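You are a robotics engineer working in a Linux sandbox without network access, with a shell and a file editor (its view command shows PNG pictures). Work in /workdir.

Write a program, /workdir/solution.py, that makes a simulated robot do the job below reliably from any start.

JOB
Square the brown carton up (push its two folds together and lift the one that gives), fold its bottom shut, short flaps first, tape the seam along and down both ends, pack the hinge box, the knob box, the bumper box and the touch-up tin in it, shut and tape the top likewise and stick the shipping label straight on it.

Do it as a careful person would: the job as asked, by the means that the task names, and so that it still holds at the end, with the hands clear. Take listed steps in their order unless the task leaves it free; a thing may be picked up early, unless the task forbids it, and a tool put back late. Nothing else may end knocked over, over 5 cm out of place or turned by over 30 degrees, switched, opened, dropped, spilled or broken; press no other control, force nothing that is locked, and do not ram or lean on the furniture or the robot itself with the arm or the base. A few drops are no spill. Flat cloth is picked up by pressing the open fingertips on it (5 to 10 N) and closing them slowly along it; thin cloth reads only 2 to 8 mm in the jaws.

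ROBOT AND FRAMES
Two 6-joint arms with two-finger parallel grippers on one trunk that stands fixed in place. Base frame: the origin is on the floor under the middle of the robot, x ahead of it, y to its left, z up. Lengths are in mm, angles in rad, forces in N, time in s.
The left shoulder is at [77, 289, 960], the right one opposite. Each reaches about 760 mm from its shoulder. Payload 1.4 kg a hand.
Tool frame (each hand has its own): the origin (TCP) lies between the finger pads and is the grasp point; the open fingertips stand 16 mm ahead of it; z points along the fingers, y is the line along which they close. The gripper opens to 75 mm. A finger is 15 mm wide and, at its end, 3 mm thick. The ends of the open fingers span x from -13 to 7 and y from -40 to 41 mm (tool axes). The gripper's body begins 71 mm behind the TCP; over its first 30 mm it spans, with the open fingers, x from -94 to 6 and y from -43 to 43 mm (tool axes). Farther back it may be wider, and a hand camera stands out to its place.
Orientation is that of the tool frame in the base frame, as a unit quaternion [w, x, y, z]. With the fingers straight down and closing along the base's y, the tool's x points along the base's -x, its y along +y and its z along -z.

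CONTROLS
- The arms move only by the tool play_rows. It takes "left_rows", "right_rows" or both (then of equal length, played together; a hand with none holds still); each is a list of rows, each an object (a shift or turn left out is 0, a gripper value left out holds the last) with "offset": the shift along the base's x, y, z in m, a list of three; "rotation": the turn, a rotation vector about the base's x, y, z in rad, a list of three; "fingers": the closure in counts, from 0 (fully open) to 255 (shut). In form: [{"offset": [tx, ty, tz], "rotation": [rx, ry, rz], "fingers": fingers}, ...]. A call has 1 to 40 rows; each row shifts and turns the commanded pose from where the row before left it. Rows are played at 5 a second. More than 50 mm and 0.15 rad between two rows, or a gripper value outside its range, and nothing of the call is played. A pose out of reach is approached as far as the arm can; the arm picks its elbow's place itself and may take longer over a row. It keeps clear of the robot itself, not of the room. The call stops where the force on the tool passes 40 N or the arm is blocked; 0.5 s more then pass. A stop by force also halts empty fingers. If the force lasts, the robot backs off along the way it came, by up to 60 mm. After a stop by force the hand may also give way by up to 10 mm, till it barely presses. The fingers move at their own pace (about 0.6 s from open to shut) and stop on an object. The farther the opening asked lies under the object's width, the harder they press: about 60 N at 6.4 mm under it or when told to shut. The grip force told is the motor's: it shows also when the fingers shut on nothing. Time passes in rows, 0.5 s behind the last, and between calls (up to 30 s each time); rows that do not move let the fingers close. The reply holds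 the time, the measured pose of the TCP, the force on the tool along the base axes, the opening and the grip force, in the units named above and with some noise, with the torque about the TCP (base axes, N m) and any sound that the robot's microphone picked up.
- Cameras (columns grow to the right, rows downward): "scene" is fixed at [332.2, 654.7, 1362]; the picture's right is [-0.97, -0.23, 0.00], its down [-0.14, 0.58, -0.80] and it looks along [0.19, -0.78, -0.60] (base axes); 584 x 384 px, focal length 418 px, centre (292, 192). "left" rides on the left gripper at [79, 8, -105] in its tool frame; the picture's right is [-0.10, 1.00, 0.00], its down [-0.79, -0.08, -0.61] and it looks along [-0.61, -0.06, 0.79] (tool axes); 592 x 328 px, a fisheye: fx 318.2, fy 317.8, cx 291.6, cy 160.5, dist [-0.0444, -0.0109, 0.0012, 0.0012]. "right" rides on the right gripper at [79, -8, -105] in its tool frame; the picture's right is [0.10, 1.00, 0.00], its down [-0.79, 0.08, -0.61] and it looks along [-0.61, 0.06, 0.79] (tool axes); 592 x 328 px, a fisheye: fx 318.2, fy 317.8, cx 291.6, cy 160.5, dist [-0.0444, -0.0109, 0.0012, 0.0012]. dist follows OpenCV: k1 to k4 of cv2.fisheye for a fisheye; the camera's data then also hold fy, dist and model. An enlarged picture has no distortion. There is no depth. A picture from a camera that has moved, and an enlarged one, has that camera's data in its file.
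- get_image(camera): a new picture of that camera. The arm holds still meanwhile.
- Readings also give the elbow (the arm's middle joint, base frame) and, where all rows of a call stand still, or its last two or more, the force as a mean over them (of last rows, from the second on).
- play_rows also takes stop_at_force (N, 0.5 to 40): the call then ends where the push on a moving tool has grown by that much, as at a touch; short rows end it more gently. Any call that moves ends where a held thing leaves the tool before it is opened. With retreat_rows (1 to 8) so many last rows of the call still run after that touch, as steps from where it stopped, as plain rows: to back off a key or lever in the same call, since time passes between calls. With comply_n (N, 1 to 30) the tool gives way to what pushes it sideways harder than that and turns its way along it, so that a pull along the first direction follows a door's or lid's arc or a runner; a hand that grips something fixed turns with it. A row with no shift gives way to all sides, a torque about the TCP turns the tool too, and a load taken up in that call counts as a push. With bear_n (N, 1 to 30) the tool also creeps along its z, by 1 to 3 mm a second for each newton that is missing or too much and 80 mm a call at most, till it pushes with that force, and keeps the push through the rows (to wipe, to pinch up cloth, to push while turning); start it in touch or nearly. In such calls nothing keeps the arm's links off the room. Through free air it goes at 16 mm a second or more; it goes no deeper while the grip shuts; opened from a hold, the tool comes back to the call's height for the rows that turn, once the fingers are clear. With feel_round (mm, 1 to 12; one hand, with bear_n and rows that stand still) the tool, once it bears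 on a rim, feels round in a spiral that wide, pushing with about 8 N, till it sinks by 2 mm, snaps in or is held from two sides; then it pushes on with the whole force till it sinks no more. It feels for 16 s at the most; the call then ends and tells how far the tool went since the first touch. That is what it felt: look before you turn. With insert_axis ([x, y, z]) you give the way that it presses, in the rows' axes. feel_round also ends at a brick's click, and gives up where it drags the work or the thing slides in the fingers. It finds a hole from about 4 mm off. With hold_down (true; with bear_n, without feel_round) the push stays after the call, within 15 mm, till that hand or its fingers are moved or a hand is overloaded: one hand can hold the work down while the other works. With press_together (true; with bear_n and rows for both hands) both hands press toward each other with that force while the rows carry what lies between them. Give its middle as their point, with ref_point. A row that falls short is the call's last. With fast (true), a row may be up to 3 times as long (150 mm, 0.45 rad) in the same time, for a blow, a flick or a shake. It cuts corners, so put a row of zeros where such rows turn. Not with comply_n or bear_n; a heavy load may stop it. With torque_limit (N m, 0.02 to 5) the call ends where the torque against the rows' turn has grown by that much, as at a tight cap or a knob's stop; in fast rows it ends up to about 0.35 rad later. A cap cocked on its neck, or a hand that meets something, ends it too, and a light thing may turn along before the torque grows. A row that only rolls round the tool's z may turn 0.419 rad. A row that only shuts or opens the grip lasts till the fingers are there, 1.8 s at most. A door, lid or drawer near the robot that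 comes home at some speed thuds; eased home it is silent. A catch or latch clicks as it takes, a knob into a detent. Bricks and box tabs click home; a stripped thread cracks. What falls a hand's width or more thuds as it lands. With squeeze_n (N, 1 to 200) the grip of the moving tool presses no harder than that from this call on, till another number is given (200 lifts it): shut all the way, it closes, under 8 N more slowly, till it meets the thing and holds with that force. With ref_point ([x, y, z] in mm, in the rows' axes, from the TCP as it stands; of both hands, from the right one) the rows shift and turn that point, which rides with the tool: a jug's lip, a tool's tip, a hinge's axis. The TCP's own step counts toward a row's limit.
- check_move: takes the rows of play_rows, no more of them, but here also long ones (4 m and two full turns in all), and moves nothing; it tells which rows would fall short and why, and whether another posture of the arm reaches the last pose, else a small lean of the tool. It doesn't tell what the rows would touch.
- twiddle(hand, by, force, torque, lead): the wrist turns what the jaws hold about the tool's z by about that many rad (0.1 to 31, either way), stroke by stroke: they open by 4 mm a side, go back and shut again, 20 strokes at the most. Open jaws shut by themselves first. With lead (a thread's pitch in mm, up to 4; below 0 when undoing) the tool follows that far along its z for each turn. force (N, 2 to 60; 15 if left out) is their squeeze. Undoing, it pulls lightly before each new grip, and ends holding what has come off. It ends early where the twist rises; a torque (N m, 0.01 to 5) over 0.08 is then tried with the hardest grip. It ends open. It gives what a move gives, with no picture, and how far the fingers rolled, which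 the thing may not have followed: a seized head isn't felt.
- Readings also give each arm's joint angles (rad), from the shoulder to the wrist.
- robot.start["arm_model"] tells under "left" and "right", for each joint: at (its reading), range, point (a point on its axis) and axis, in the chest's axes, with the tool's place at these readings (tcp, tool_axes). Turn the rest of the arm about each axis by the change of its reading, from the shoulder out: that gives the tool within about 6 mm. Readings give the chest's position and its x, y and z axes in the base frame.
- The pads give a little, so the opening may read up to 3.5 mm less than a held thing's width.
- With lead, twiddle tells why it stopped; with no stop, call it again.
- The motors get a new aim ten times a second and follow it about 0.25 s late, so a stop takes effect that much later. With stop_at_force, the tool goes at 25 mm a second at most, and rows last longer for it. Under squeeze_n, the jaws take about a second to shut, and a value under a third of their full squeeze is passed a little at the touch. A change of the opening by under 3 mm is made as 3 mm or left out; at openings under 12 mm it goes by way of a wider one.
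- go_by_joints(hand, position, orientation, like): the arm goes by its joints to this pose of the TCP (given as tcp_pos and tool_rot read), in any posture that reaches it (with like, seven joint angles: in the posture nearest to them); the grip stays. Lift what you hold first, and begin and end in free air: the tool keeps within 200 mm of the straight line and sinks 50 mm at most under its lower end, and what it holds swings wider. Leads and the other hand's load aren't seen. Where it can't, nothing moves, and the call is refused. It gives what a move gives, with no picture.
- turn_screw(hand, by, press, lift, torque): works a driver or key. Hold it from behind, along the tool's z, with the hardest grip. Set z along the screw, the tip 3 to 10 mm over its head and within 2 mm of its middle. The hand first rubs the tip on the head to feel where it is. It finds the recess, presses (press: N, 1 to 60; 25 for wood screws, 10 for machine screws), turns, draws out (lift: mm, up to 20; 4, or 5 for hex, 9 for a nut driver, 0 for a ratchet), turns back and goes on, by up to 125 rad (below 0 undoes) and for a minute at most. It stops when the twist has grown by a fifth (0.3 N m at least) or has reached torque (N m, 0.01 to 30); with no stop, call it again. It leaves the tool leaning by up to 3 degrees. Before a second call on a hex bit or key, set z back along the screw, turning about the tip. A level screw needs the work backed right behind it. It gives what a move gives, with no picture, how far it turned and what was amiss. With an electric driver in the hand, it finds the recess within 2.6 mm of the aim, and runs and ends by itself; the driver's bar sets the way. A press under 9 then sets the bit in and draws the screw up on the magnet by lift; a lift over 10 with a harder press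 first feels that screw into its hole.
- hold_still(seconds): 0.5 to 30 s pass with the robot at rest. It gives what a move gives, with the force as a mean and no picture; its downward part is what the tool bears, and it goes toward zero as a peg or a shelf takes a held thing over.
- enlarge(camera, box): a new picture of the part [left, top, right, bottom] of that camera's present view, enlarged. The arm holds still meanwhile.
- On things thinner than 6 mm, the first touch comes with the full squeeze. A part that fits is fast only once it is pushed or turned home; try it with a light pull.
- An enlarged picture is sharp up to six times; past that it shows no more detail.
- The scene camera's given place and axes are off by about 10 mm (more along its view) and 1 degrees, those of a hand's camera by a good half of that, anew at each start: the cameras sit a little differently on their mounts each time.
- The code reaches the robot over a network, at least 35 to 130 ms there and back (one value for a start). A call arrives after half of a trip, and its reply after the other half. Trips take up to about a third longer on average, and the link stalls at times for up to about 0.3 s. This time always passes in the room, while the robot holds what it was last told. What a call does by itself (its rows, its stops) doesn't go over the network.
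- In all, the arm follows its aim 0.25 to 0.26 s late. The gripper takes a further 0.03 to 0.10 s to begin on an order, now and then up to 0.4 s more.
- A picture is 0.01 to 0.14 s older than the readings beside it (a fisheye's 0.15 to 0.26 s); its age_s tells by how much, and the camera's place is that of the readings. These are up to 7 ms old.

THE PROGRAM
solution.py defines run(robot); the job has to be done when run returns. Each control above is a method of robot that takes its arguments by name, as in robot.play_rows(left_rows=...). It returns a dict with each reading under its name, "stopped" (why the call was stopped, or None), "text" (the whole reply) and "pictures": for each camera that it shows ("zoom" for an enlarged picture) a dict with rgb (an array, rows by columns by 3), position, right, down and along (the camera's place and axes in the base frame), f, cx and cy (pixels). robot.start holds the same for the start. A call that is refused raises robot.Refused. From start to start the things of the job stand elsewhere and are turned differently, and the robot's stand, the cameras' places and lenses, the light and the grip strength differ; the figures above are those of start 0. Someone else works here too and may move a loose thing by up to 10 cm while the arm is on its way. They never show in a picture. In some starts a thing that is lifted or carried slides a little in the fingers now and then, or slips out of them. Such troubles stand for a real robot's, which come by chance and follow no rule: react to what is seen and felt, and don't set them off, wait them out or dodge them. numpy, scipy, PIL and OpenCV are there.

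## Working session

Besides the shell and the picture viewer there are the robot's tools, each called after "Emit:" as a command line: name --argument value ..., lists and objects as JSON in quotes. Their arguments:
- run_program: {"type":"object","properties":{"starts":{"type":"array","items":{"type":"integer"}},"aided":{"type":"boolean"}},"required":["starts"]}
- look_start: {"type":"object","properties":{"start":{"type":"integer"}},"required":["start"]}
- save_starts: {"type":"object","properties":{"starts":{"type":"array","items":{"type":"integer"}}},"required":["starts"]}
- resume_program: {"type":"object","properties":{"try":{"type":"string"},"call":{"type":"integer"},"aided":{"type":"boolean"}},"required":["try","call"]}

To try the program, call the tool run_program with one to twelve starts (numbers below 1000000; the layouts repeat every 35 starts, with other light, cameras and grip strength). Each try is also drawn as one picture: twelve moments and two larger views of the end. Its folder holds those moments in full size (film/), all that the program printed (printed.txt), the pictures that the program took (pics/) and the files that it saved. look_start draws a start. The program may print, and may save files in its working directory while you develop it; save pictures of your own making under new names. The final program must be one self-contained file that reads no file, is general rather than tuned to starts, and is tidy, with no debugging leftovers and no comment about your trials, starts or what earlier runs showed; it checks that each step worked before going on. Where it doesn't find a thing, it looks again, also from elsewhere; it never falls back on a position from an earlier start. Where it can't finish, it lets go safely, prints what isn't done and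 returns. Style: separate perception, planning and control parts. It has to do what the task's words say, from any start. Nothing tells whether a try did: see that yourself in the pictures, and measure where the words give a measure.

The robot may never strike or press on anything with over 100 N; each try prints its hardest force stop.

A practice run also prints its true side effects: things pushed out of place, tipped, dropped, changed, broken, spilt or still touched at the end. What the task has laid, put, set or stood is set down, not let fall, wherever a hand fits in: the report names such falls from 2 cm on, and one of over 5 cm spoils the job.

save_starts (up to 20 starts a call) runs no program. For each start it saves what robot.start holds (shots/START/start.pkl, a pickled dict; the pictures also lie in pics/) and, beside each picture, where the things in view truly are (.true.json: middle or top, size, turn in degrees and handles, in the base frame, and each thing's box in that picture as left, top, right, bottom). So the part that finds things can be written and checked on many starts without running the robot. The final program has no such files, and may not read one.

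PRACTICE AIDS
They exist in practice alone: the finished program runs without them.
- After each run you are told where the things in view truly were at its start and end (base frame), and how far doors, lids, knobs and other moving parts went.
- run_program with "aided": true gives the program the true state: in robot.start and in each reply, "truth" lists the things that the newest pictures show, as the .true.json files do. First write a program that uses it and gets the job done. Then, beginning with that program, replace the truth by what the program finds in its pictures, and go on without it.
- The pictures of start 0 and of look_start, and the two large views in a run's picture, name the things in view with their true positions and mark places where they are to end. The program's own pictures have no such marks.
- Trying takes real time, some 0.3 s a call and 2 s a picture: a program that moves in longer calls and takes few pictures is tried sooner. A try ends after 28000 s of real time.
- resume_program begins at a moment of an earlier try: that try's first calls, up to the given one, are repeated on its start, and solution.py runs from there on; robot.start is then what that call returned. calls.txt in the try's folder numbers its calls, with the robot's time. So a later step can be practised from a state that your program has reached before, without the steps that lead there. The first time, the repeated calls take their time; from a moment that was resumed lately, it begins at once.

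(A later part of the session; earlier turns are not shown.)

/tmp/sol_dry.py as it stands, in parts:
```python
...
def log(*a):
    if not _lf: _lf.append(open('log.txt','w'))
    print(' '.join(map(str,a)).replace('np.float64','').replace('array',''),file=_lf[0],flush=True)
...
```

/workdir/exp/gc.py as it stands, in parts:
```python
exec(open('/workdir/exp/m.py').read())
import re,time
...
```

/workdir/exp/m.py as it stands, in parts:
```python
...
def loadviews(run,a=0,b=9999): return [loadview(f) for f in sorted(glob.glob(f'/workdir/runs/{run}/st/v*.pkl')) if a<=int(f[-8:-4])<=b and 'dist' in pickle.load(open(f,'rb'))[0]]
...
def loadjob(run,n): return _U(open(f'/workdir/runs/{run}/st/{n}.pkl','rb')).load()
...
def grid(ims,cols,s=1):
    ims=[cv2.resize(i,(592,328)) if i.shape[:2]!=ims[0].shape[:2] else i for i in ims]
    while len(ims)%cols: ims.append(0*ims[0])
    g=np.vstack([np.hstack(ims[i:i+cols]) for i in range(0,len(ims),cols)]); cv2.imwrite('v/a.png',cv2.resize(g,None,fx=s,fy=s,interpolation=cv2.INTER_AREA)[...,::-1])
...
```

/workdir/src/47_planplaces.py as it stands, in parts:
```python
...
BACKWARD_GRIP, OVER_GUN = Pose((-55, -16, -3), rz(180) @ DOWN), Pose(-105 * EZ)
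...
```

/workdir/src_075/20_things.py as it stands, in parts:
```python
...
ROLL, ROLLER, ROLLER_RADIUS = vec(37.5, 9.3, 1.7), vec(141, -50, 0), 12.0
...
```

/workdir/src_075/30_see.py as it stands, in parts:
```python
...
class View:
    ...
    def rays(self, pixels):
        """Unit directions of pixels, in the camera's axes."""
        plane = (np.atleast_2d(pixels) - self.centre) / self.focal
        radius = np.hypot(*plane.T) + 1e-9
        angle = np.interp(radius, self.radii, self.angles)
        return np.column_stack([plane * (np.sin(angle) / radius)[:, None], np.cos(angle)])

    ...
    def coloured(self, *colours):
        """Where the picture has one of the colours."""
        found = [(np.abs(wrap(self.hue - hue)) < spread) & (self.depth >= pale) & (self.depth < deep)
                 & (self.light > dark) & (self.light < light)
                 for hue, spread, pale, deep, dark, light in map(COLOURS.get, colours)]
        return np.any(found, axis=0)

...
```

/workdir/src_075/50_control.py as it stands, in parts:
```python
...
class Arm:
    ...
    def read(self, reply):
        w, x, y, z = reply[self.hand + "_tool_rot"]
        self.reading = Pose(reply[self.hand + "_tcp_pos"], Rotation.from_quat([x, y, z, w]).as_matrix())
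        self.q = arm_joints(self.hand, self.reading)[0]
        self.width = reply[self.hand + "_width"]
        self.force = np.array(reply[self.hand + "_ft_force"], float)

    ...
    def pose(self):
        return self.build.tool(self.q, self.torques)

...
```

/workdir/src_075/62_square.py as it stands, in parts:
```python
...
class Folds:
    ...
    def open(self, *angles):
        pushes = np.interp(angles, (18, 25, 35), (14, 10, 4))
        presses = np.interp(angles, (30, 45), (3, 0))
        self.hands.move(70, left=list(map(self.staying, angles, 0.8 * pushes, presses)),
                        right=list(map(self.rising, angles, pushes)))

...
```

```bash
cd /workdir; for s in 98 72; do echo "=== $s"; grep -E '^  R |heard|FAIL|DAB|END|TAPE|HOLD|SHIFT|== .*tape_seam' runs/077_start$s/log.txt > /tmp/l$s; grep -n 'FAIL\|END\|TAPE\|DAB\|==' /tmp/l$s | cut -c1-130; done; grep -B14 'roller is stuck' /tmp/l72 | cut -c1-100 | head -50
```

```text
=== 98
1:FAIL the bumper box has been moved 6 ['clear_table', 'gather_goods', 'relocate_good', 'take_good']
2:FAIL the hinge box was missed 4 ['gather_goods', 'relocate_good', 'take_good']
35:FAIL the tape gun's roller is stuck 5 ['tape_seam', 'finish_tape', 'creep', 'creep']
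70:FAIL the tape gun's roller is stuck 5 ['tape_seam', 'finish_tape', 'creep', 'creep']
73:FAIL the tape gun has slid in the fingers 3 ['tape_seam', 'check_gun']
77:FAIL the tape gun has slid in the fingers 3 ['tape_seam', 'check_gun']
85:FAIL the tape has not taken on the carton's end 3 ['tape_seam', 'start_tape']
94:FAIL the tape has not taken on the carton's end 3 ['tape_seam', 'start_tape']
103:FAIL the tape has not taken on the carton's end 3 ['tape_seam', 'start_tape']
112:FAIL the tape has not taken on the carton's end 3 ['tape_seam', 'start_tape']
147:DAB
155:  TAPE 1.0
156:  END left 26 24 [50.6 68.3 52.7]
157:  END right 101 101 [-57.4 -63.8  51.4]
158:FAIL the tape does not run far enough down the carton's end 3 ['tape_seam', 'check_tape']
=== 72
2:FAIL the tape gun has slid in the fingers 3 ['tape_seam', 'check_gun']
6:FAIL the tape gun has slid in the fingers 3 ['tape_seam', 'check_gun']
10:FAIL the tape gun has slid in the fingers 3 ['tape_seam', 'check_gun']
28:FAIL the tape gun's roller is stuck 5 ['tape_seam', 'start_tape', 'creep', 'creep']
48:FAIL the tape gun's roller is stuck 5 ['tape_seam', 'start_tape', 'creep', 'creep']
68:FAIL the tape gun's roller is stuck 5 ['tape_seam', 'start_tape', 'creep', 'creep']
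102:DAB
109:  TAPE 1.0
110:  END left 101 101 [44.7 73.7 50.7]
111:  END right 101 101 [-56.2 -63.3  53.2]
112:== 9 tape_seam  at call 702 t1430.3 cpu 107 real 1845
113:FAIL the knob box has been moved 6 ['pack_good', 'stow_good', 'stow_good', 'take_good']
114:FAIL test fall 3 ['pack_good', 'stow_good']
115:FAIL test fall 3 ['pack_good', 'stow_good']
152:DAB
160:  TAPE 1.0
161:  END left 101 101 [47.8 68.4 55.1]
162:  END right 101 101 [-55.1 -64.   53.6]
163:== 20 tape_seam  at call 1128 t2248.4 cpu 153 real 2839
  R [-142.7    0.   -43. ] [-140.1   11.4  -54.8] [-0.  -2.  -0.8] [48, 83]
  R [-135.7    0.   -34. ] [-133.4   -1.9  -32.3] [  7.2 -10.1 -10.5] [52, 91]
  TEXT 470 heard: rip
  R [-135.7    0.   -23.8] [-132.9   -4.2  -16.3] [  7.3 -11.2 -11.3] [47, 92]
  R [-135.7    0.   -20.3] [-132.7   -3.6  -15.9] [  7.2  -9.7 -10. ] [50, 92]
  R [-135.7    0.   -16.8] [-132.9   -3.2  -12.8] [  7.2  -9.8 -10. ] [50, 92]
  R [-135.7    0.   -16.8] [-133.4   -3.2  -11.9] [ 1.4 -6.6 -7. ] [33, 82]
  R [-133.7    0.    12. ] [-133.9   -4.    19.4] [ 1.1 -9.6 -9.6] [29, 83]
  R [-118.    0.   15.] [-132.4   -1.    12.5] [ 2.  -3.2 -3.2] [36, 83]
  R [-113.    0.   12.] [-132.8    6.9   -6.8] [1.7 2.3 2.2] [30, 83]
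  R [-102.6    0.    12. ] [-132.     8.4   -8.7] [ 3.   1.  -1.9] [34, 83]
  R [-92.6   0.   12. ] [-134.     9.7  -10.1] [3.7 0.9 0.1] [57, 83]
  TEXT 479 heard: rip
  R [-81.6   0.   12. ] [-133.1   12.3  -12.9] [ 4.6  0.6 -0.3] [60, 83]
FAIL the tape gun's roller is stuck 5 ['tape_seam', 'start_tape', 'creep', 'creep']
--
  TEXT 546 heard: rip
  R [-135.7    0.   -34. ] [-135.2   -3.9  -28.4] [  6.2 -10.5 -10.4] [53, 90]
  R [-135.7    0.   -25.8] [-134.6   -5.9  -18.3] [ 6.1 -9.5 -9.6] [51, 90]
  TEXT 548 heard: rip
  R [-135.7    0.   -22.3] [-134.    -5.6  -13.8] [  6.1 -10.  -10. ] [50, 90]
  R [-135.7    0.   -22.3] [-133.7   -4.8  -13. ] [ 0.4 -8.8 -8.8] [32, 81]
  R [-133.7    0.    12. ] [-134.9   -7.8   23.9] [-0.1 -8.5 -8.6] [28, 81]
  R [-118.    0.   15.] [-127.5   -9.2   28.5] [ 0.8 -4.2 -4.5] [25, 81]
  TEXT 552 heard: rip
  R [-113.    0.   12.] [-133.8  -10.1   21.1] [ 1.8  0.1 -2.5] [14, 81]
  R [-102.1    0.    12. ] [-133.2    4.9   -3.2] [ 2.1  0.6 -2.1] [33, 81]
  TEXT 554 heard: rip
  R [-91.5   0.   12. ] [-133.     8.    -7.5] [ 3.   0.3 -2.4] [37, 81]
  R [-81.   0.  12.] [-133.4    8.5   -7.9] [ 3.9  0.2 -2.8] [40, 81]
FAIL the tape gun's roller is stuck 5 ['tape_seam', 'start_tape', 'creep', 'creep']
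--
  TEXT 602 heard: rip
  R [-135.7    0.   -34. ] [-135.5   -2.   -30.1] [  7.2 -10.  -10.4] [51, 89]
  TEXT 603 heard: rip
  R [-135.7    0.   -25. ] [-134.6   -4.2  -17.9] [  7.1  -9.6 -10. ] [49, 89]
  R [-135.7    0.   -21.5] [-134.7   -3.3  -12.7] [  7.1 -11.  -11. ] [48, 89]
  R [-135.7    0.   -21.5] [-134.3   -3.4  -12.5] [ 1.4 -9.8 -9.9] [31, 80]
  R [-133.7    0.    12. ] [-134.7   -2.7   18.2] [ 0.8 -8.4 -8.6] [32, 80]
  R [-118.    0.   15.] [-122.9   -6.3   24.9] [ 1.2 -3.2 -3.7] [27, 80]
  TEXT 608 heard: rip
  R [-113.    0.   12.] [-132.9    3.1   -2.5] [1.9 4.  3.2] [27, 80]
  R [-102.6    0.    12. ] [-131.6    8.5   -6.4] [ 2.9  1.  -1.7] [34, 80]
  R [-92.8   0.   12. ] [-132.6   10.1   -7. ] [ 3.5 -0.  -2.8] [35, 80]
  TEXT 611 heard: rip
  R [-82.4   0.   12. ] [-133.    11.9   -9.8] [ 4.4  0.1 -2.8] [39, 80]
FAIL the tape gun's roller is stuck 5 ['tape_seam', 'start_tape', 'creep', 'creep']
```

```bash
cd /workdir; sed -n '3,35p;58,70p;78,94p;113,158p' /tmp/l98 | cut -c1-90 | sed 's/  */ /g'
```

```text
 SHIFT 0.0
 HOLD [49.3 3.4 0. ]
 SHIFT 0.0
 R [-142.7 0. -43. ] [-141.5 8.5 -56.8] [-0.6 1.7 2.9] [37, 79]
 TEXT 408 heard: rip
 R [-135.7 0. -34. ] [-133.8 -0.2 -32.1] [ 8.2 -8.4 -8.9] [50, 87]
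 TEXT 409 heard: rip
 R [-135.7 0. -24. ] [-128.3 -5.1 -14.9] [ 7.9 -7.7 -8.5] [44, 87]
 R [-135.7 0. -24. ] [-134.8 -5.4 -14.6] [ 1.7 -2.8 -3.8] [27, 78]
 R [-133.7 0. 12. ] [-131.3 -3.8 20.5] [ 1.9 -8.1 -8.5] [27, 78]
 R [-118. 0. 15.] [-116.6 -2.3 19.7] [ 0.7 -1.6 -1.7] [30, 78]
 TEXT 413 heard: rip
 R [-113. 0. 12.] [-111.2 1. 11.5] [-0.2 -0.1 -1.5] [13, 78]
 R [-113. 0. 12.] [-111.4 -1. 12.6] [-0.9 6.9 -2.4] [45, 78]
 TEXT 415 heard: rip
 R [-55.4 0. 12. ] [-68.3 -1.9 12.3] [ 0.9 1.1 -9.7] [45, 78]
 R [-50.5 0. 12. ] [-63. -2.3 12.4] [ 0.9 1.4 -9.4] [45, 78]
 R [-47. 0. 12.] [-62.4 -1.7 12.2] [ 1.1 1. -9.7] [45, 78]
 R [-43.5 0. 12. ] [-58.1 -2.3 12.2] [ 1. 1.3 -9.4] [45, 78]
 R [-43.5 0. 12. ] [-56.8 -2.3 12.8] [ 0.9 1.3 -10.5] [54, 70]
 TEXT 420 heard: rip, rip, rip, rip
 R [86. 0. 12.] [80.8 3.1 8.3] [ 0.6 0.3 -8.9] [27, 70]
 TEXT 421 heard: rip
 R [116. 0. 12.] [112.3 3.1 8.5] [ 0.4 0.1 -9.2] [29, 70]
 R [139.7 0. -6.7] [140.1 2.7 -17. ] [ 0.7 -0. 1.8] [13, 70]
 R [137.7 0. -8.7] [138.1 2.5 -10.7] [-2.7 -1.5 -2.8] [16, 71]
 TEXT 424 heard: rip
 R [137.7 0. -8.7] [110.5 10.7 4.8] [-6.1 -2. -3.4] [26, 75]
 TEXT 425 heard: snap, rip
 R [137.7 0. -32.6] [59.3 20.5 8.6] [-1. -0.1 -3.3] [14, 75]
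 R [137.7 0. -58.4] [47.9 23. 8.3] [-1.4 0.1 -7.3] [25, 75]
 R [137.7 0. -84. ] [38.6 24.6 6.8] [ -1.8 0.6 -10.6] [34, 74]
FAIL the tape gun's roller is stuck 5 ['tape_seam', 'finish_tape', 'creep', 'creep']
 R [86. -0. 12.] [81.2 3.4 7.9] [ 0.5 0.2 -8.7] [26, 70]
 TEXT 505 heard: rip
 R [115.8 -0. 12. ] [112. 2.7 8.3] [ 0.5 0.3 -8.8] [28, 70]
 R [139.7 -0. -7.1] [143. 1.1 -11.1] [ 0.1 -0. 1. ] [6, 70]
 R [137.7 -0. -9.1] [137.8 3.5 -9.3] [-2.8 -1.8 -2.8] [14, 70]
 TEXT 508 heard: rip, snap
 R [137.7 0. -9.1] [79. 11.9 14.5] [-2.6 -0.9 -2.2] [6, 74]
 TEXT 509 heard: rip
 R [137.7 0. -37.9] [56.5 18.6 8.5] [-0.9 0.4 -4.2] [15, 74]
 TEXT 510 heard: rip
 R [137.7 0. -63.7] [44.5 22.7 8. ] [-1.1 0.5 -7.8] [26, 74]
 R [137.7 0. -89.2] [33.4 24.5 5.7] [ -1.2 1. -10.8] [34, 74]
FAIL the tape gun's roller is stuck 5 ['tape_seam', 'finish_tape', 'creep', 'creep']
 SHIFT 0.0
 HOLD [49. 6.9 0.3]
 SHIFT 0.0
 R [-142.7 0. -43. ] [-140.5 9.8 -56.4] [-0.6 0.7 2.1] [41, 81]
 R [-135.7 0. -34. ] [-136.3 -5.3 -29.5] [ 7.8 -6.4 -6.7] [57, 89]
 R [-135.7 0. -25.2] [-135. -8.1 -15.1] [ 7.9 -7. -7.4] [53, 89]
 R [-135.7 0. -21.7] [-134.8 -7.4 -12.3] [ 7.9 -7.1 -7.4] [53, 89]
FAIL the tape has not taken on the carton's end 3 ['tape_seam', 'start_tape']
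 SHIFT 0.0
 HOLD [48.8 5.4 0. ]
 SHIFT 0.0
 R [-142.7 0. -43. ] [-142. 7.2 -54.8] [-0.7 1.3 2.4] [37, 80]
 R [-135.7 0. -34. ] [-133.9 -0.4 -32.1] [ 8.3 -8.1 -8.7] [50, 88]
 R [-135.7 0. -24. ] [-133.3 0.9 -24. ] [ 8.1 -7.4 -8. ] [51, 88]
 R [-135.7 0. -18. ] [-133.2 0. -15.1] [ 8.3 -8.4 -8.8] [49, 88]
 R [-135.7 0. -14.5] [-133.5 0.6 -14.8] [ 8.1 -7.1 -7.7] [52, 88]
FAIL the tape has not taken on the carton's end 3 ['tape_seam', 'start_tape']
 SHIFT 0.0
 HOLD [48.7 5. -0.2]
 SHIFT 1.0
 R [-142.7 0. -43. ] [-141.3 7.9 -59.8] [-1.2 4.2 5.7] [40, 77]
 TEXT 893 heard: rip
 R [-135.7 0. -34. ] [-134.7 -1.3 -34.2] [ 7.7 -6.2 -7. ] [52, 85]
 TEXT 894 heard: rip
 R [-135.7 0. -22.9] [-134.9 -3. -18.8] [ 7.8 -6.9 -7.7] [49, 85]
 R [-135.7 0. -19.4] [-135. -2.3 -17.5] [ 7.7 -6.3 -7.1] [51, 85]
 R [-135.7 0. -15.9] [-135.2 -1.4 -14.6] [ 7.7 -6.7 -7.3] [51, 85]
 R [-135.7 0. -15.9] [-135.6 -1.8 -13.8] [ 2. -6.6 -7.2] [35, 76]
 R [-133.7 0. 12. ] [-135.1 -5.3 21.1] [ 1.6 -7.2 -7.9] [28, 76]
 R [-118. 0. 15.] [-118.4 -3.8 18.8] [ 0.3 0.2 -0.2] [32, 76]
 TEXT 900 heard: rip
 R [-113. 0. 12.] [-114.1 -1.6 10.5] [-0.6 2.2 0.6] [14, 76]
 R [-113. 0. 12.] [-111.2 -2.8 13.3] [-0.7 2.5 -7.7] [62, 76]
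 TEXT 902 heard: rip
 R [-54. 0. 12.] [-67.6 -4. 11.6] [ 0.7 3.1 -7.7] [44, 76]
 R [-48.7 0. 12. ] [-64.8 -3.7 11.5] [ 0.8 2.9 -8. ] [44, 76]
 R [-44.8 0. 12. ] [-60.5 -3.7 11.4] [ 0.9 3. -8. ] [44, 76]
 R [-41.3 0. 12. ] [-57.5 -3.2 11.5] [ 0.9 2.6 -8.2] [44, 76]
 R [-41.3 0. 12. ] [-57.6 -3.3 11.9] [ 1. 2.6 -9.4] [53, 70]
 TEXT 907 heard: rip, rip, rip, rip
 R [86. -0. 12.] [79. 1.2 7.5] [ 0.9 0.8 -8.3] [25, 71]
 TEXT 908 heard: rip
 R [116. -0. 12.] [109.7 0.5 7.6] [ 0.7 0.9 -8.4] [26, 71]
 R [139.7 -0. -7.5] [140.3 0.9 -8.6] [ 0.2 -0.1 1. ] [6, 71]
 R [137.7 -0. -9.5] [139.8 0.5 -11.8] [-2.8 -1.3 -2.1] [17, 71]
 TEXT 911 heard: rip
 R [137.7 -0. -9.5] [122.3 5. -6.7] [-6.4 -1.5 -1.3] [32, 75]
 R [137.7 -0. -27.7] [119.7 6.1 -22.1] [-5.9 -0.8 0.5] [32, 75]
 R [137.7 -0. -38.1] [120.6 5.6 -32.1] [-6.1 -0.8 0.4] [33, 75]
 R [137.7 -0. -43.6] [120.4 5.6 -39.4] [-6. -0.6 0.6] [33, 75]
 R [137.7 -0. -47.1] [120.5 5.2 -41.1] [-6.1 -0.6 0.2] [33, 75]
DAB
 R [137.7 -0. -43.1] [117.7 6.5 -36. ] [-5.9 -0.8 0.4] [32, 75]
 R [137.7 -0. -39.1] [116.5 7.1 -31.9] [-5.8 -0.8 0.2] [31, 75]
 R [137.7 -0. -39.1] [121. 3.5 -37.2] [-0.3 -0.3 0.7] [2, 68]
 R [137.7 -0. -72. ] [122.2 3. -68.8] [-0.5 -0.4 0.4] [2, 67]
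 R [143.7 -0. -72. ] [131.9 -1.8 -58.9] [-4. 1.1 -3.4] [23, 63]
 R [179.7 -0. -61. ] [183.9 -2. -58. ] [-0.2 0.2 0.2] [17, 70]
 TEXT 924 heard: snap
 TAPE 1.0
 END left 26 24 [50.6 68.3 52.7]
 END right 101 101 [-57.4 -63.8 51.4]
FAIL the tape does not run far enough down the carton's end 3 ['tape_seam', 'check_tape']
```

```bash
cd /workdir; cat > exp/cn.py <<'E'
import glob,re,sys,numpy as np
for f in sorted(glob.glob('runs/07[3-9]_*/log.txt')):
    R=[]
    for l in open(f):
        if l.startswith('  R '): R.append(np.array(re.findall(r'-?\d+\.?\d*',l),float))
    for i,r in enumerate(R):
        if abs(r[0]+118)<.1 and f[5:8] in sys.argv[1:]:
            j=i+1
            while j<len(R)-1 and R[j][0]<-75 and R[j][0]>-120: j+=1
            print(f[5:-8].replace('_start',' '),' '.join(f'({x[3]:.0f},{x[5]:.0f})' for x in R[i-1:j]),'aim',R[i][2])
E
python3 exp/cn.py 074 077
```

```text
074 101 (-133,24) (-114,24) (-111,9) (-111,11) aim 15.0
074 101 (-131,21) (-114,26) (-112,12) (-112,14) aim 15.0
074 70 (-135,23) (-120,24) (-114,12) (-114,13) aim 15.0
074 70 (-134,22) (-116,22) (-112,13) (-112,15) aim 15.0
074 71 (-132,18) (-117,15) (-112,12) (-112,13) aim 15.0
074 71 (-132,21) (-116,20) (-114,13) (-114,15) aim 15.0
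074 72 (-134,20) (-116,21) (-112,13) (-108,15) aim 15.0
074 72 (-135,15) (-118,17) (-110,12) (-107,13) aim 15.0
074 85 (-133,24) (-118,23) (-113,8) (-112,10) aim 15.0
074 85 (-132,22) (-112,23) (-108,12) (-107,13) aim 15.0
074 88 (-132,21) (-117,22) (-114,8) (-114,10) aim 15.0
074 88 (-133,19) (-117,22) (-112,12) (-113,13) aim 15.0
074 91 (-135,18) (-118,20) (-115,14) (-116,14) (-116,12) (-112,13) (-112,14) aim 15.0
074 91 (-134,24) (-120,23) (-113,14) (-114,16) aim 15.0
074 94 (-130,20) (-111,21) (-109,11) (-108,13) aim 15.0
074 94 (-130,26) (-112,25) (-107,13) (-107,14) aim 15.0
074 95 (-130,24) (-113,26) (-108,12) (-109,14) aim 15.0
074 95 (-130,23) (-112,25) (-108,13) (-108,15) aim 15.0
074 96 (-134,18) (-119,19) (-117,11) (-117,11) (-111,10) (-112,12) aim 15.0
074 96 (-132,23) (-116,22) (-110,14) (-112,15) aim 15.0
074 96 (-133,21) (-115,19) (-109,14) (-111,15) aim 15.0
074 98 (-132,24) (-117,21) (-112,12) (-110,14) aim 15.0
074 98 (-134,16) (-115,17) (-110,11) (-109,13) aim 15.0
074 99 (-131,23) (-114,24) (-110,11) (-110,12) aim 15.0
074 99 (-130,26) (-113,26) (-110,13) (-111,14) aim 15.0
074 99 (-130,21) (-113,25) (-108,11) (-109,13) aim 15.0
074 99 (-132,23) (-114,23) (-112,13) (-111,14) aim 15.0
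074 99 (-131,20) (-113,22) (-108,13) (-109,14) aim 15.0
077 72 (-134,19) (-132,12) (-133,-7) (-132,-9) (-134,-10) (-133,-13) aim 15.0
077 72 (-135,24) (-128,28) (-134,21) (-133,-3) (-133,-8) (-133,-8) aim 15.0
077 72 (-135,18) (-123,25) (-133,-2) (-132,-6) (-133,-7) (-133,-10) aim 15.0
077 72 (-133,22) (-117,22) (-108,22) (-104,23) aim 15.0
077 72 (-132,19) (-118,16) (-111,11) (-107,13) aim 15.0
077 98 (-131,20) (-117,20) (-111,12) (-111,13) aim 15.0
077 98 (-131,18) (-116,18) (-113,11) (-111,12) aim 15.0
077 98 (-135,21) (-118,19) (-114,10) (-111,13) aim 15.0
```

```bash
cd /workdir; grep -E 'HOLD|SHIFT' /tmp/l72 | tr '\n' ' '; echo; sed -n '80,100p' /tmp/l72 | cut -c1-90 | sed 's/  */ /g'; grep -E 'HOLD|SHIFT' /tmp/l98 | tr '\n' ' '; echo; grep -E 'FC|FAIL' runs/077_start98/log.txt | tail -32 | cut -c1-200 | sed 's/  */ /g; s/\] \[[^]]*\]/]/'; cat > exp/w.py <<'E'
exec(open('/workdir/exp/m.py').read())
ims=[]
for run,a,b in (('077_start98',425,900),('077_start72',440,660)):
  for v in loadviews(run,a,b):
    if v.camera=='right' and v.pose.p[2]>1120:
        im=cv2.resize(v.rgb[0:220,160:420],(234,198)); im=(255*(im/255)**.7).astype(np.uint8); cv2.putText(im,f'{run[9:]} {v.n}',(2,14),0,.5,(255,255,0)); ims.append(im)
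grid(ims,6)
E
python3 exp/w.py
```

```text
  SHIFT 65.0   SHIFT 1.0   HOLD [47.8  5.3  0.8]   SHIFT 13.0   SHIFT 3.0   HOLD [47.7  6.1  0.8]   SHIFT 22.0   SHIFT 0.0   HOLD [47.   6.1  0.8]   SHIFT 0.0   SHIFT 2.0   HOLD [48.6  3.8  0.6]   SHIFT 2.0   SHIFT 3.0   HOLD [47.6  4.4  0.6]   SHIFT 3.0   SHIFT 0.0   HOLD [46.6  6.1  0.6]   SHIFT 1.0   SHIFT 1.0   HOLD [49.4  2.5  1.4]   SHIFT 1.0 
 R [-118. -0. 15.] [-117.4 -3.7 21.8] [ 0.8 -1.5 -1.9] [33, 80]
 R [-113. 0. 12.] [-107.9 -4.8 21.5] [-0.2 0.6 -1.3] [11, 80]
 R [-113. 0. 12.] [-104.2 -6.8 23.1] [-1.3 2.1 -8.3] [62, 80]
 TEXT 665 heard: rip
 R [-54. 0. 12.] [-60.6 -7.7 21.6] [-0. 1.9 -9.4] [43, 80]
 R [-50.5 0. 12. ] [-59.3 -7.8 21.7] [ 0.1 1.7 -9.6] [43, 80]
 R [-50.5 0. 12. ] [-58.3 -8.6 22.7] [ 0.1 1.9 -10.7] [53, 77]
 TEXT 668 heard: rip, rip, rip, rip
 R [86. 0. 12.] [77.9 -1. 15.8] [ 0.2 0.2 -9.8] [25, 77]
 TEXT 669 heard: rip
 R [116. 0. 12.] [109.4 -0.4 16. ] [-0. -0.1 -9.7] [28, 77]
 R [139.7 0. -1. ] [147.6 -2.2 0.1] [-0.3 -0.6 0.4] [19, 77]
 R [137.7 -0. -3. ] [145. -1. -2.8] [-3.5 -2.2 -2.2] [16, 78]
 R [137.7 -0. -6.5] [144.8 -0.8 -4.2] [-3.2 -2. -1.7] [14, 78]
 TEXT 673 heard: rip
 R [137.7 -0. -6.5] [142.7 1.3 -7.1] [-8.2 -2. -0.2] [40, 81]
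 TEXT 674 heard: rip
 R [137.7 -0. -24.4] [139.5 2. -25.1] [-7.8 -1.2 1.2] [40, 82]
 R [137.7 -0. -33.4] [139.5 2.4 -32.2] [-7.9 -1.4 1. ] [41, 82]
 TEXT 676 heard: rip
 R [137.7 -0. -38.8] [139.5 2.1 -38.4] [-7.8 -1.3 1.1] [40, 82]
  SHIFT 0.0   HOLD [49.3  3.4  0. ]   SHIFT 0.0   SHIFT 0.0   HOLD [49.4  6.8 -0. ]   SHIFT 0.0   SHIFT 67.0   SHIFT 1.0   HOLD [49.5  5.   0.4]   SHIFT 12.0   SHIFT 0.0   HOLD [49.   6.9  0.3]   SHIFT 0.0   SHIFT 0.0   HOLD [48.8  5.4  0. ]   SHIFT 0.0   SHIFT 0.0   HOLD [48.6  3.2 -0.2]   SHIFT 0.0   SHIFT 0.0   HOLD [47.3  4.1  0. ]   SHIFT 0.0   SHIFT 0.0   HOLD [48.7  5.  -0.2]   SHIFT 1.0 
 FC [-2.3 2.8 0.9 -1.4 0.9 0. -1.6 0. ] [(0.91), (0.91), (0.91)] 85.67040098381261 [90.9 95.7 85.6 92.6]
FAIL the tape has not taken on the carton's end 3 ['tape_seam', 'start_tape']
 FC [ 0.5 1.3 0.8 -0.1 0.6 0. -1.5 0. ] [(0.85), (0.87), (0.21)] 85.5374139679152 [90.6 95.7 88.5 92.6]
 FC [ 0.6 1.3 0.8 -0.1 0.6 0. -1.4 0. ] [(0.85), (0.87), (0.15)] 85.5395027185446 [91.3 95.7 86.9 92.6]
 FC [ 0.5 1.3 0.8 -0.1 0.6 0. -1.5 0. ] [(0.85), (0.87), (0.21)] 85.53677860486945 [91.3 95.7 88.5 92.6]
 FC [ 0.6 1.3 0.8 -0.1 0.6 0. -1.4 0. ] [(0.85), (0.87), (0.16)] 85.5402891564258 [90.6 95.7 86.9 92.6]
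FAIL the tape has not taken on the carton's end 3 ['tape_seam', 'start_tape']
 FC [ 7.2 2.9 0.1 -0.1 -1.9 0. -1.6 0.2] [(0.85), (0.85), (0.1)] 85.41693949881119 [88.1 95.7 88.4 92.8]
 FC [ 7.3 3. 0.3 -0.1 -1.8 0. -1.5 0. ] [(0.85), (0.87), (0.1)] 85.4832782359066 [88.8 95.7 87. 92.6]
 FC [ 7.2 3. 0.2 -0.1 0.6 0. -1.7 0. ] [(0.85), (0.87), (0.1)] 85.44287054988011 [91.2 95.7 88.3 92.6]
 FC [ 7.3 3. 0.3 -0.1 0.8 0. -1.6 0. ] [(0.85), (0.87), (0.1)] 85.48478637381344 [90.8 95.7 86.9 92.6]
FAIL the tape has not taken on the carton's end 3 ['tape_seam', 'start_tape']
 FC [ 4.8 2. 1. 0.2 0.4 -0. -1.8 0. ] [(0.86), (0.87), (0.13)] 85.65583010979299 [90.4 95.7 88.2 92.8]
 FC [ 4.8 2.1 1. 0.3 1.2 -0. -1.7 0. ] [(0.85), (0.87), (0.12)] 85.66865758180805 [89.3 95.7 86.7 92.8]
 FC [ 4.8 2.1 1. 0.3 1.3 -0. -1.7 0. ] [(0.85), (0.87), (0.12)] 85.67176843663658 [89.4 95.7 88.3 92.8]
 FC [ 4.6 1.7 0.8 0.1 0.1 -0. -1.7 0.3] [(0.86), (0.86), (0.12)] 85.50914397034171 [90.1 95.7 86.6 93.1]
FAIL the tape has not taken on the carton's end 3 ['tape_seam', 'start_tape']
 FC [ 7.7 4.1 0.1 -0.1 -0.8 0.8 -0.3 0. ] [(0.81), (0.82), (0.13)] 85.5373947934029 [89.2 96.5 89.7 92.8]
 FC [ 7.7 4.1 0.1 -0.1 -0.8 0.8 -0.3 0. ] [(0.82), (0.82), (0.13)] 85.54370249498214 [89.6 96.5 88. 92.8]
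 FC [ 7.7 4.1 0.1 -0.1 -0.8 0.8 -0.3 0. ] [(0.81), (0.82), (0.13)] 85.53557966162883 [89.6 96.5 89.7 92.8]
 FC [ 7.7 4.1 0.1 -0.1 -0.8 0.8 -0.3 0. ] [(0.82), (0.82), (0.13)] 85.54477904913668 [89.2 96.5 88. 92.8]
 FC [-2.2 -4.3 0.9 -0.1 1.8 0. -0.9 0. ] [(0.83), (0.83), (0.12)] 85.42895905344342 [91.1 96.5 88.8 92.8]
 FC [-21.1 -14.3 0. -0.1 0.6 0. -0.9 0. ] [(0.83), (0.83), (0.12)] 85.45796371503161 [89.8 96.5 88.8 92.8]
 FC [-23.4 2.7 10.2 -0. 1.6 -0.9 0. 0. ] [(0.83), (0.84), (0.84)] 85.4079633346549 [91.6 95.6 90. 92.8]
 FC [-22.7 3.2 10.3 0.2 1.8 -0.5 0. 0. ] [(0.83), (0.84), (0.83)] 85.59807989357395 [92.8 96. 88.8 92.8]
 FC [-22.8 3.1 10.3 0.1 1.7 -0.7 0. 0. ] [(0.83), (0.84), (0.83)] 85.50770815323897 [92.7 95.8 90. 92.8]
 FC [-22.5 3.4 10.4 0.4 0.1 0. 0. 0. ] [(0.82), (0.84), (0.84)] 85.78347141485344 [90.1 96.5 88.8 92.8]
 FC [ 2.1 -5.8 -1. 1.7 5. 0. 0. 0.1] [(0.77), (0.77), (0.53)] 87.12936741052263 [95. 90. 90. 90.1]
 FC [ 2.1 -5.8 -1. 1.7 5. 0. 0. 0.1] [(0.77), (0.77), (0.53)] 87.12936741052263 [95. 90. 90. 90.1]
 FC [-0.9 5.6 -0.5 0.9 2.9 0. -0.7 0. ] [(0.83), (0.83), (0.37)] 86.2789741338482 [92.9 90. 89.3 90. ]
 FC [-0.9 5.6 -0.5 0.9 2.9 0. -0.7 0. ] [(0.83), (0.83), (0.37)] 86.2789741338482 [92.9 90. 89.3 90. ]
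FAIL the tape does not run far enough down the carton's end 3 ['tape_seam', 'check_tape']
```

View /workdir/v/a.png

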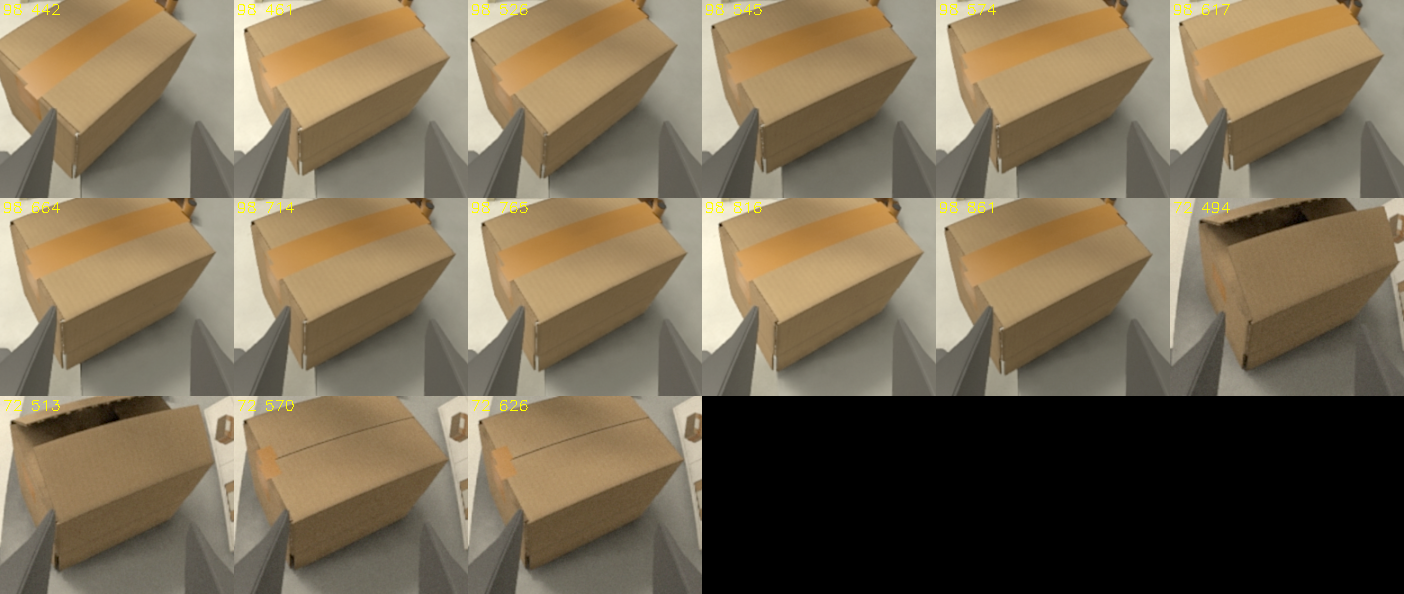

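```bash
cd /workdir; f() { grep -E "^#($2) " runs/$1/log.txt | sed 's/  */ /g; s/ aim \[[^]]*\]//' | cut -c1-110; }; f 077_start98 '909|910|911|912|915|916|917'; echo; f 077_start72 '672|673|674|676'; echo; f 074_start91 '477|478|479|482'; echo;  f 074_start72 '388|389|390|393'; echo; grep -E 'heard|FAIL|STOP' runs/077_start98/log.txt | sed -n '18,42p' | cut -c1-70 | tr '\n' '|'; cat > exp/rim.py <<'E'
exec(open('/workdir/exp/m.py').read())
import re
for run in ['077_start72','077_start98']+[r[5:] for r in sorted(glob.glob('runs/074_*'))][:8]:
    n=0; out=[]; last=None
    for l in open(f'runs/{run}/log.txt'):
        if l[0]=='#': n=int(l[1:].split()[0])
        if l.startswith('  SHIFT'): last=n
        if l.startswith('  R '):
            r=np.array(re.findall(r'-?\d+\.?\d*',l),float)
            if last and (-60<r[0]<-45 or abs(r[0]+82)<1.5):
                v=[v for v in loadviews(run,last,last+3) if v.camera=='left'][0]; job,T=loadjob(run,v.n); last=None
                rows=ndimage.maximum_filter1d(v.coloured("gaudy")[:170,70:220],15,axis=0).argmin(0)-7
                px=np.column_stack([np.arange(70,220),rows])[30::10]; m=BACKWARD_GRIP@job.hands.left.build.mount; d=v.rays(px)@m.R.T
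                P=m.p+d*((25.2-m.p[2])/d[:,2])[:,None]; rad=np.linalg.norm((P-ROLL)[:,:2],axis=1)
                out.append(f'[lvl {r[5]:.0f} rad {rad[0]:.1f} {rad[-1]:.1f}]')
    print(run,*out)
print((P-ROLL)[[0,-1]])
E
python3 exp/rim.py
```

```text
#909 t1785.1 l err [ 0. 1. -1.1] [ 0.1 -0.3 0.1] P [ 0.2 -0. 1. ] w 21.8 g 6
#910 t1786.5 l err [ 1.6 1.5 -2.2] [ 0.1 -0.5 -0. ] P [-1.8 -2.5 -2.1] w 21.8 g 17
#911 t1788.0 l err [-15.8 -3.6 2.9] [-1. 2.2 -2.5] P [-4.8 -4.6 -1.3] w 21.8 g 32
#911 t1788.0 r err [0.9 6.8 0.4] [ 1. 0.7 -0.7] P [ 4.5 0.2 -15. ] w 74.6 g 75
#912 t1789.2 l err [-18.6 -3.9 5.6] [-1.1 3. -2.5] P [-4.7 -3.7 0.5] w 21.8 g 32
#915 t1792.5 l err [-17.4 -4.3 6. ] [-1.1 2.4 -2.4] P [-4.9 -3.6 0.2] w 21.8 g 33
#916 t1794.9 l err [-20.5 -4.6 7. ] [-1.2 3.3 -2.5] P [-4.7 -3.7 0.4] w 21.8 g 32
#916 t1794.9 r err [-0.4 7.2 0.4] [ 1.2 1.7 -1.3] P [ 4.8 0.2 -15.2] w 74.6 g 75
#917 t1797.3 l err [-21.8 -4.7 7.2] [-1.3 3.3 -2.8] P [-4.6 -3.7 0.2] w 21.8 g 31
#917 t1797.3 r err [-0.5 7.7 0.4] [ 1.3 1.8 -1.2] P [ 4.8 0.1 -15.1] w 74.6 g 75

#672 t1362.4 l err [6.7 2.5 2.3] [ 0.3 -2.4 -0.4] P [-1.9 -3.3 -1.7] w 21.8 g 14
#673 t1364.0 l err [ 3.8 3.4 -0.6] [ 0.2 -1.6 -0.4] P [-6.4 -5.5 -0.2] w 21.8 g 40
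#673 t1364.0 r err [5.5 7.2 2.5] [ 1.4 -1.1 -0.4] P [ 3.5 0.1 -16. ] w 75.0 g 81
#674 t1365.2 l err [ 0.7 2.6 -0.6] [ 0.2 -0.5 -0.4] P [-6.4 -4.6 1.2] w 21.8 g 40
#676 t1367.3 l err [0.6 2.7 0.4] [ 0.2 -0.4 -0.5] P [-6.4 -4.7 1.1] w 21.8 g 40

#477 t906.2 l err [-3.5 8.7 -5.4] [ 0.2 -0.4 -0.8] P [-1.7 -3.6 -1.5] w 21.8 g 15
#478 t907.9 l err [-6.3 8. -3.9] [-0.1 0.1 -1.3] P [-5.3 -5.2 -1.5] w 21.8 g 29
#478 t907.9 r err [ 3. 2.7 -1.7] [ 0.2 -1. -0.5] P [ 2.3 -0.8 -10.8] w 74.5 g 63
#479 t909.1 l err [-10.7 7.4 -4.9] [-0.3 2. -1.3] P [-4.8 -3.6 1. ] w 21.8 g 31
#482 t912.1 l err [-10.7 6.5 -3. ] [-0.4 1.3 -1.4] P [-5. -3.5 0.6] w 21.8 g 31

#388 t758.3 l err [ 1.7 -0. 2.6] [-0. -1.5 -1.1] P [-1.6 -1.7 -0.1] w 21.8 g 23
#389 t759.9 l err [1.1 0.6 3.2] [ 0. -1.5 -1.4] P [-5.4 -4.7 -0.8] w 21.8 g 31
#389 t759.9 r err [5.3 6.5 1.9] [ 1. -1.3 -0.3] P [ 3.3 0.1 -12.8] w 74.8 g 67
#390 t761.1 l err [-6.1 -0.4 0.3] [-0.2 0.8 -1.3] P [-5.1 -3.7 0.6] w 21.8 g 32
#393 t764.1 l err [-6.1 -0.6 1.2] [-0.2 0.5 -1.4] P [-5.2 -3.7 0.4] w 21.8 g 32

  TEXT 505 heard: rip|  TEXT 508 heard: rip, snap|  TEXT 509 heard: rip|  TEXT 510 heard: rip|FAIL the tape gun's roller is stuck 5 ['tape_seam', 'finish_tape', 'cr|  TEXT 515 heard: snap|FAIL the tape gun has slid in the fingers 3 ['tape_seam', 'check_gun']|FAIL the tape gun has slid in the fingers 3 ['tape_seam', 'check_gun']|FAIL the tape has not taken on the carton's end 3 ['tape_seam', 'start|FAIL the tape has not taken on the carton's end 3 ['tape_seam', 'start|FAIL the tape has not taken on the carton's end 3 ['tape_seam', 'start|FAIL the tape has not taken on the carton's end 3 ['tape_seam', 'start|  TEXT 893 heard: rip|  TEXT 894 heard: rip|  TEXT 900 heard: rip|  TEXT 902 heard: rip|  TEXT 907 heard: rip, rip, rip, rip|  TEXT 908 heard: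 rip|  TEXT 911 heard: rip|  TEXT 924 heard: snap|FAIL the tape does not run far enough down the carton's end 3 ['tape_s|077_start72 [lvl -13 rad 25.7 28.7] [lvl -8 rad 31.1 28.7] [lvl -10 rad 37.3 35.5] [lvl 22 rad 45.2 43.0] [lvl 12 rad 53.5 52.0]
077_start98 [lvl 12 rad 52.3 53.0] [lvl 12 rad 51.9 52.7] [lvl 12 rad 50.5 51.4]
074_start101 [lvl 10 rad 48.8 50.6] [lvl 12 rad 53.6 52.1]
074_start70 [lvl 12 rad 51.6 51.5] [lvl 13 rad 52.0 51.1]
074_start71 [lvl 12 rad 52.0 51.9] [lvl 13 rad 50.5 50.2]
074_start72 [lvl 13 rad 52.2 50.7] [lvl 12 rad 53.2 52.6]
074_start85 [lvl 8 rad 52.0 53.2] [lvl 11 rad 52.0 52.0]
074_start88 [lvl 9 rad 50.4 51.8] [lvl 12 rad 50.1 50.1]
074_start91 [lvl 14 rad 49.9 50.2] [lvl 14 rad 50.2 50.2]
074_start94 [lvl 11 rad 50.8 51.2] [lvl 13 rad 51.6 50.2]
[[-41.92  30.01  23.5 ]
 [-49.79  -6.76  23.5 ]]
```

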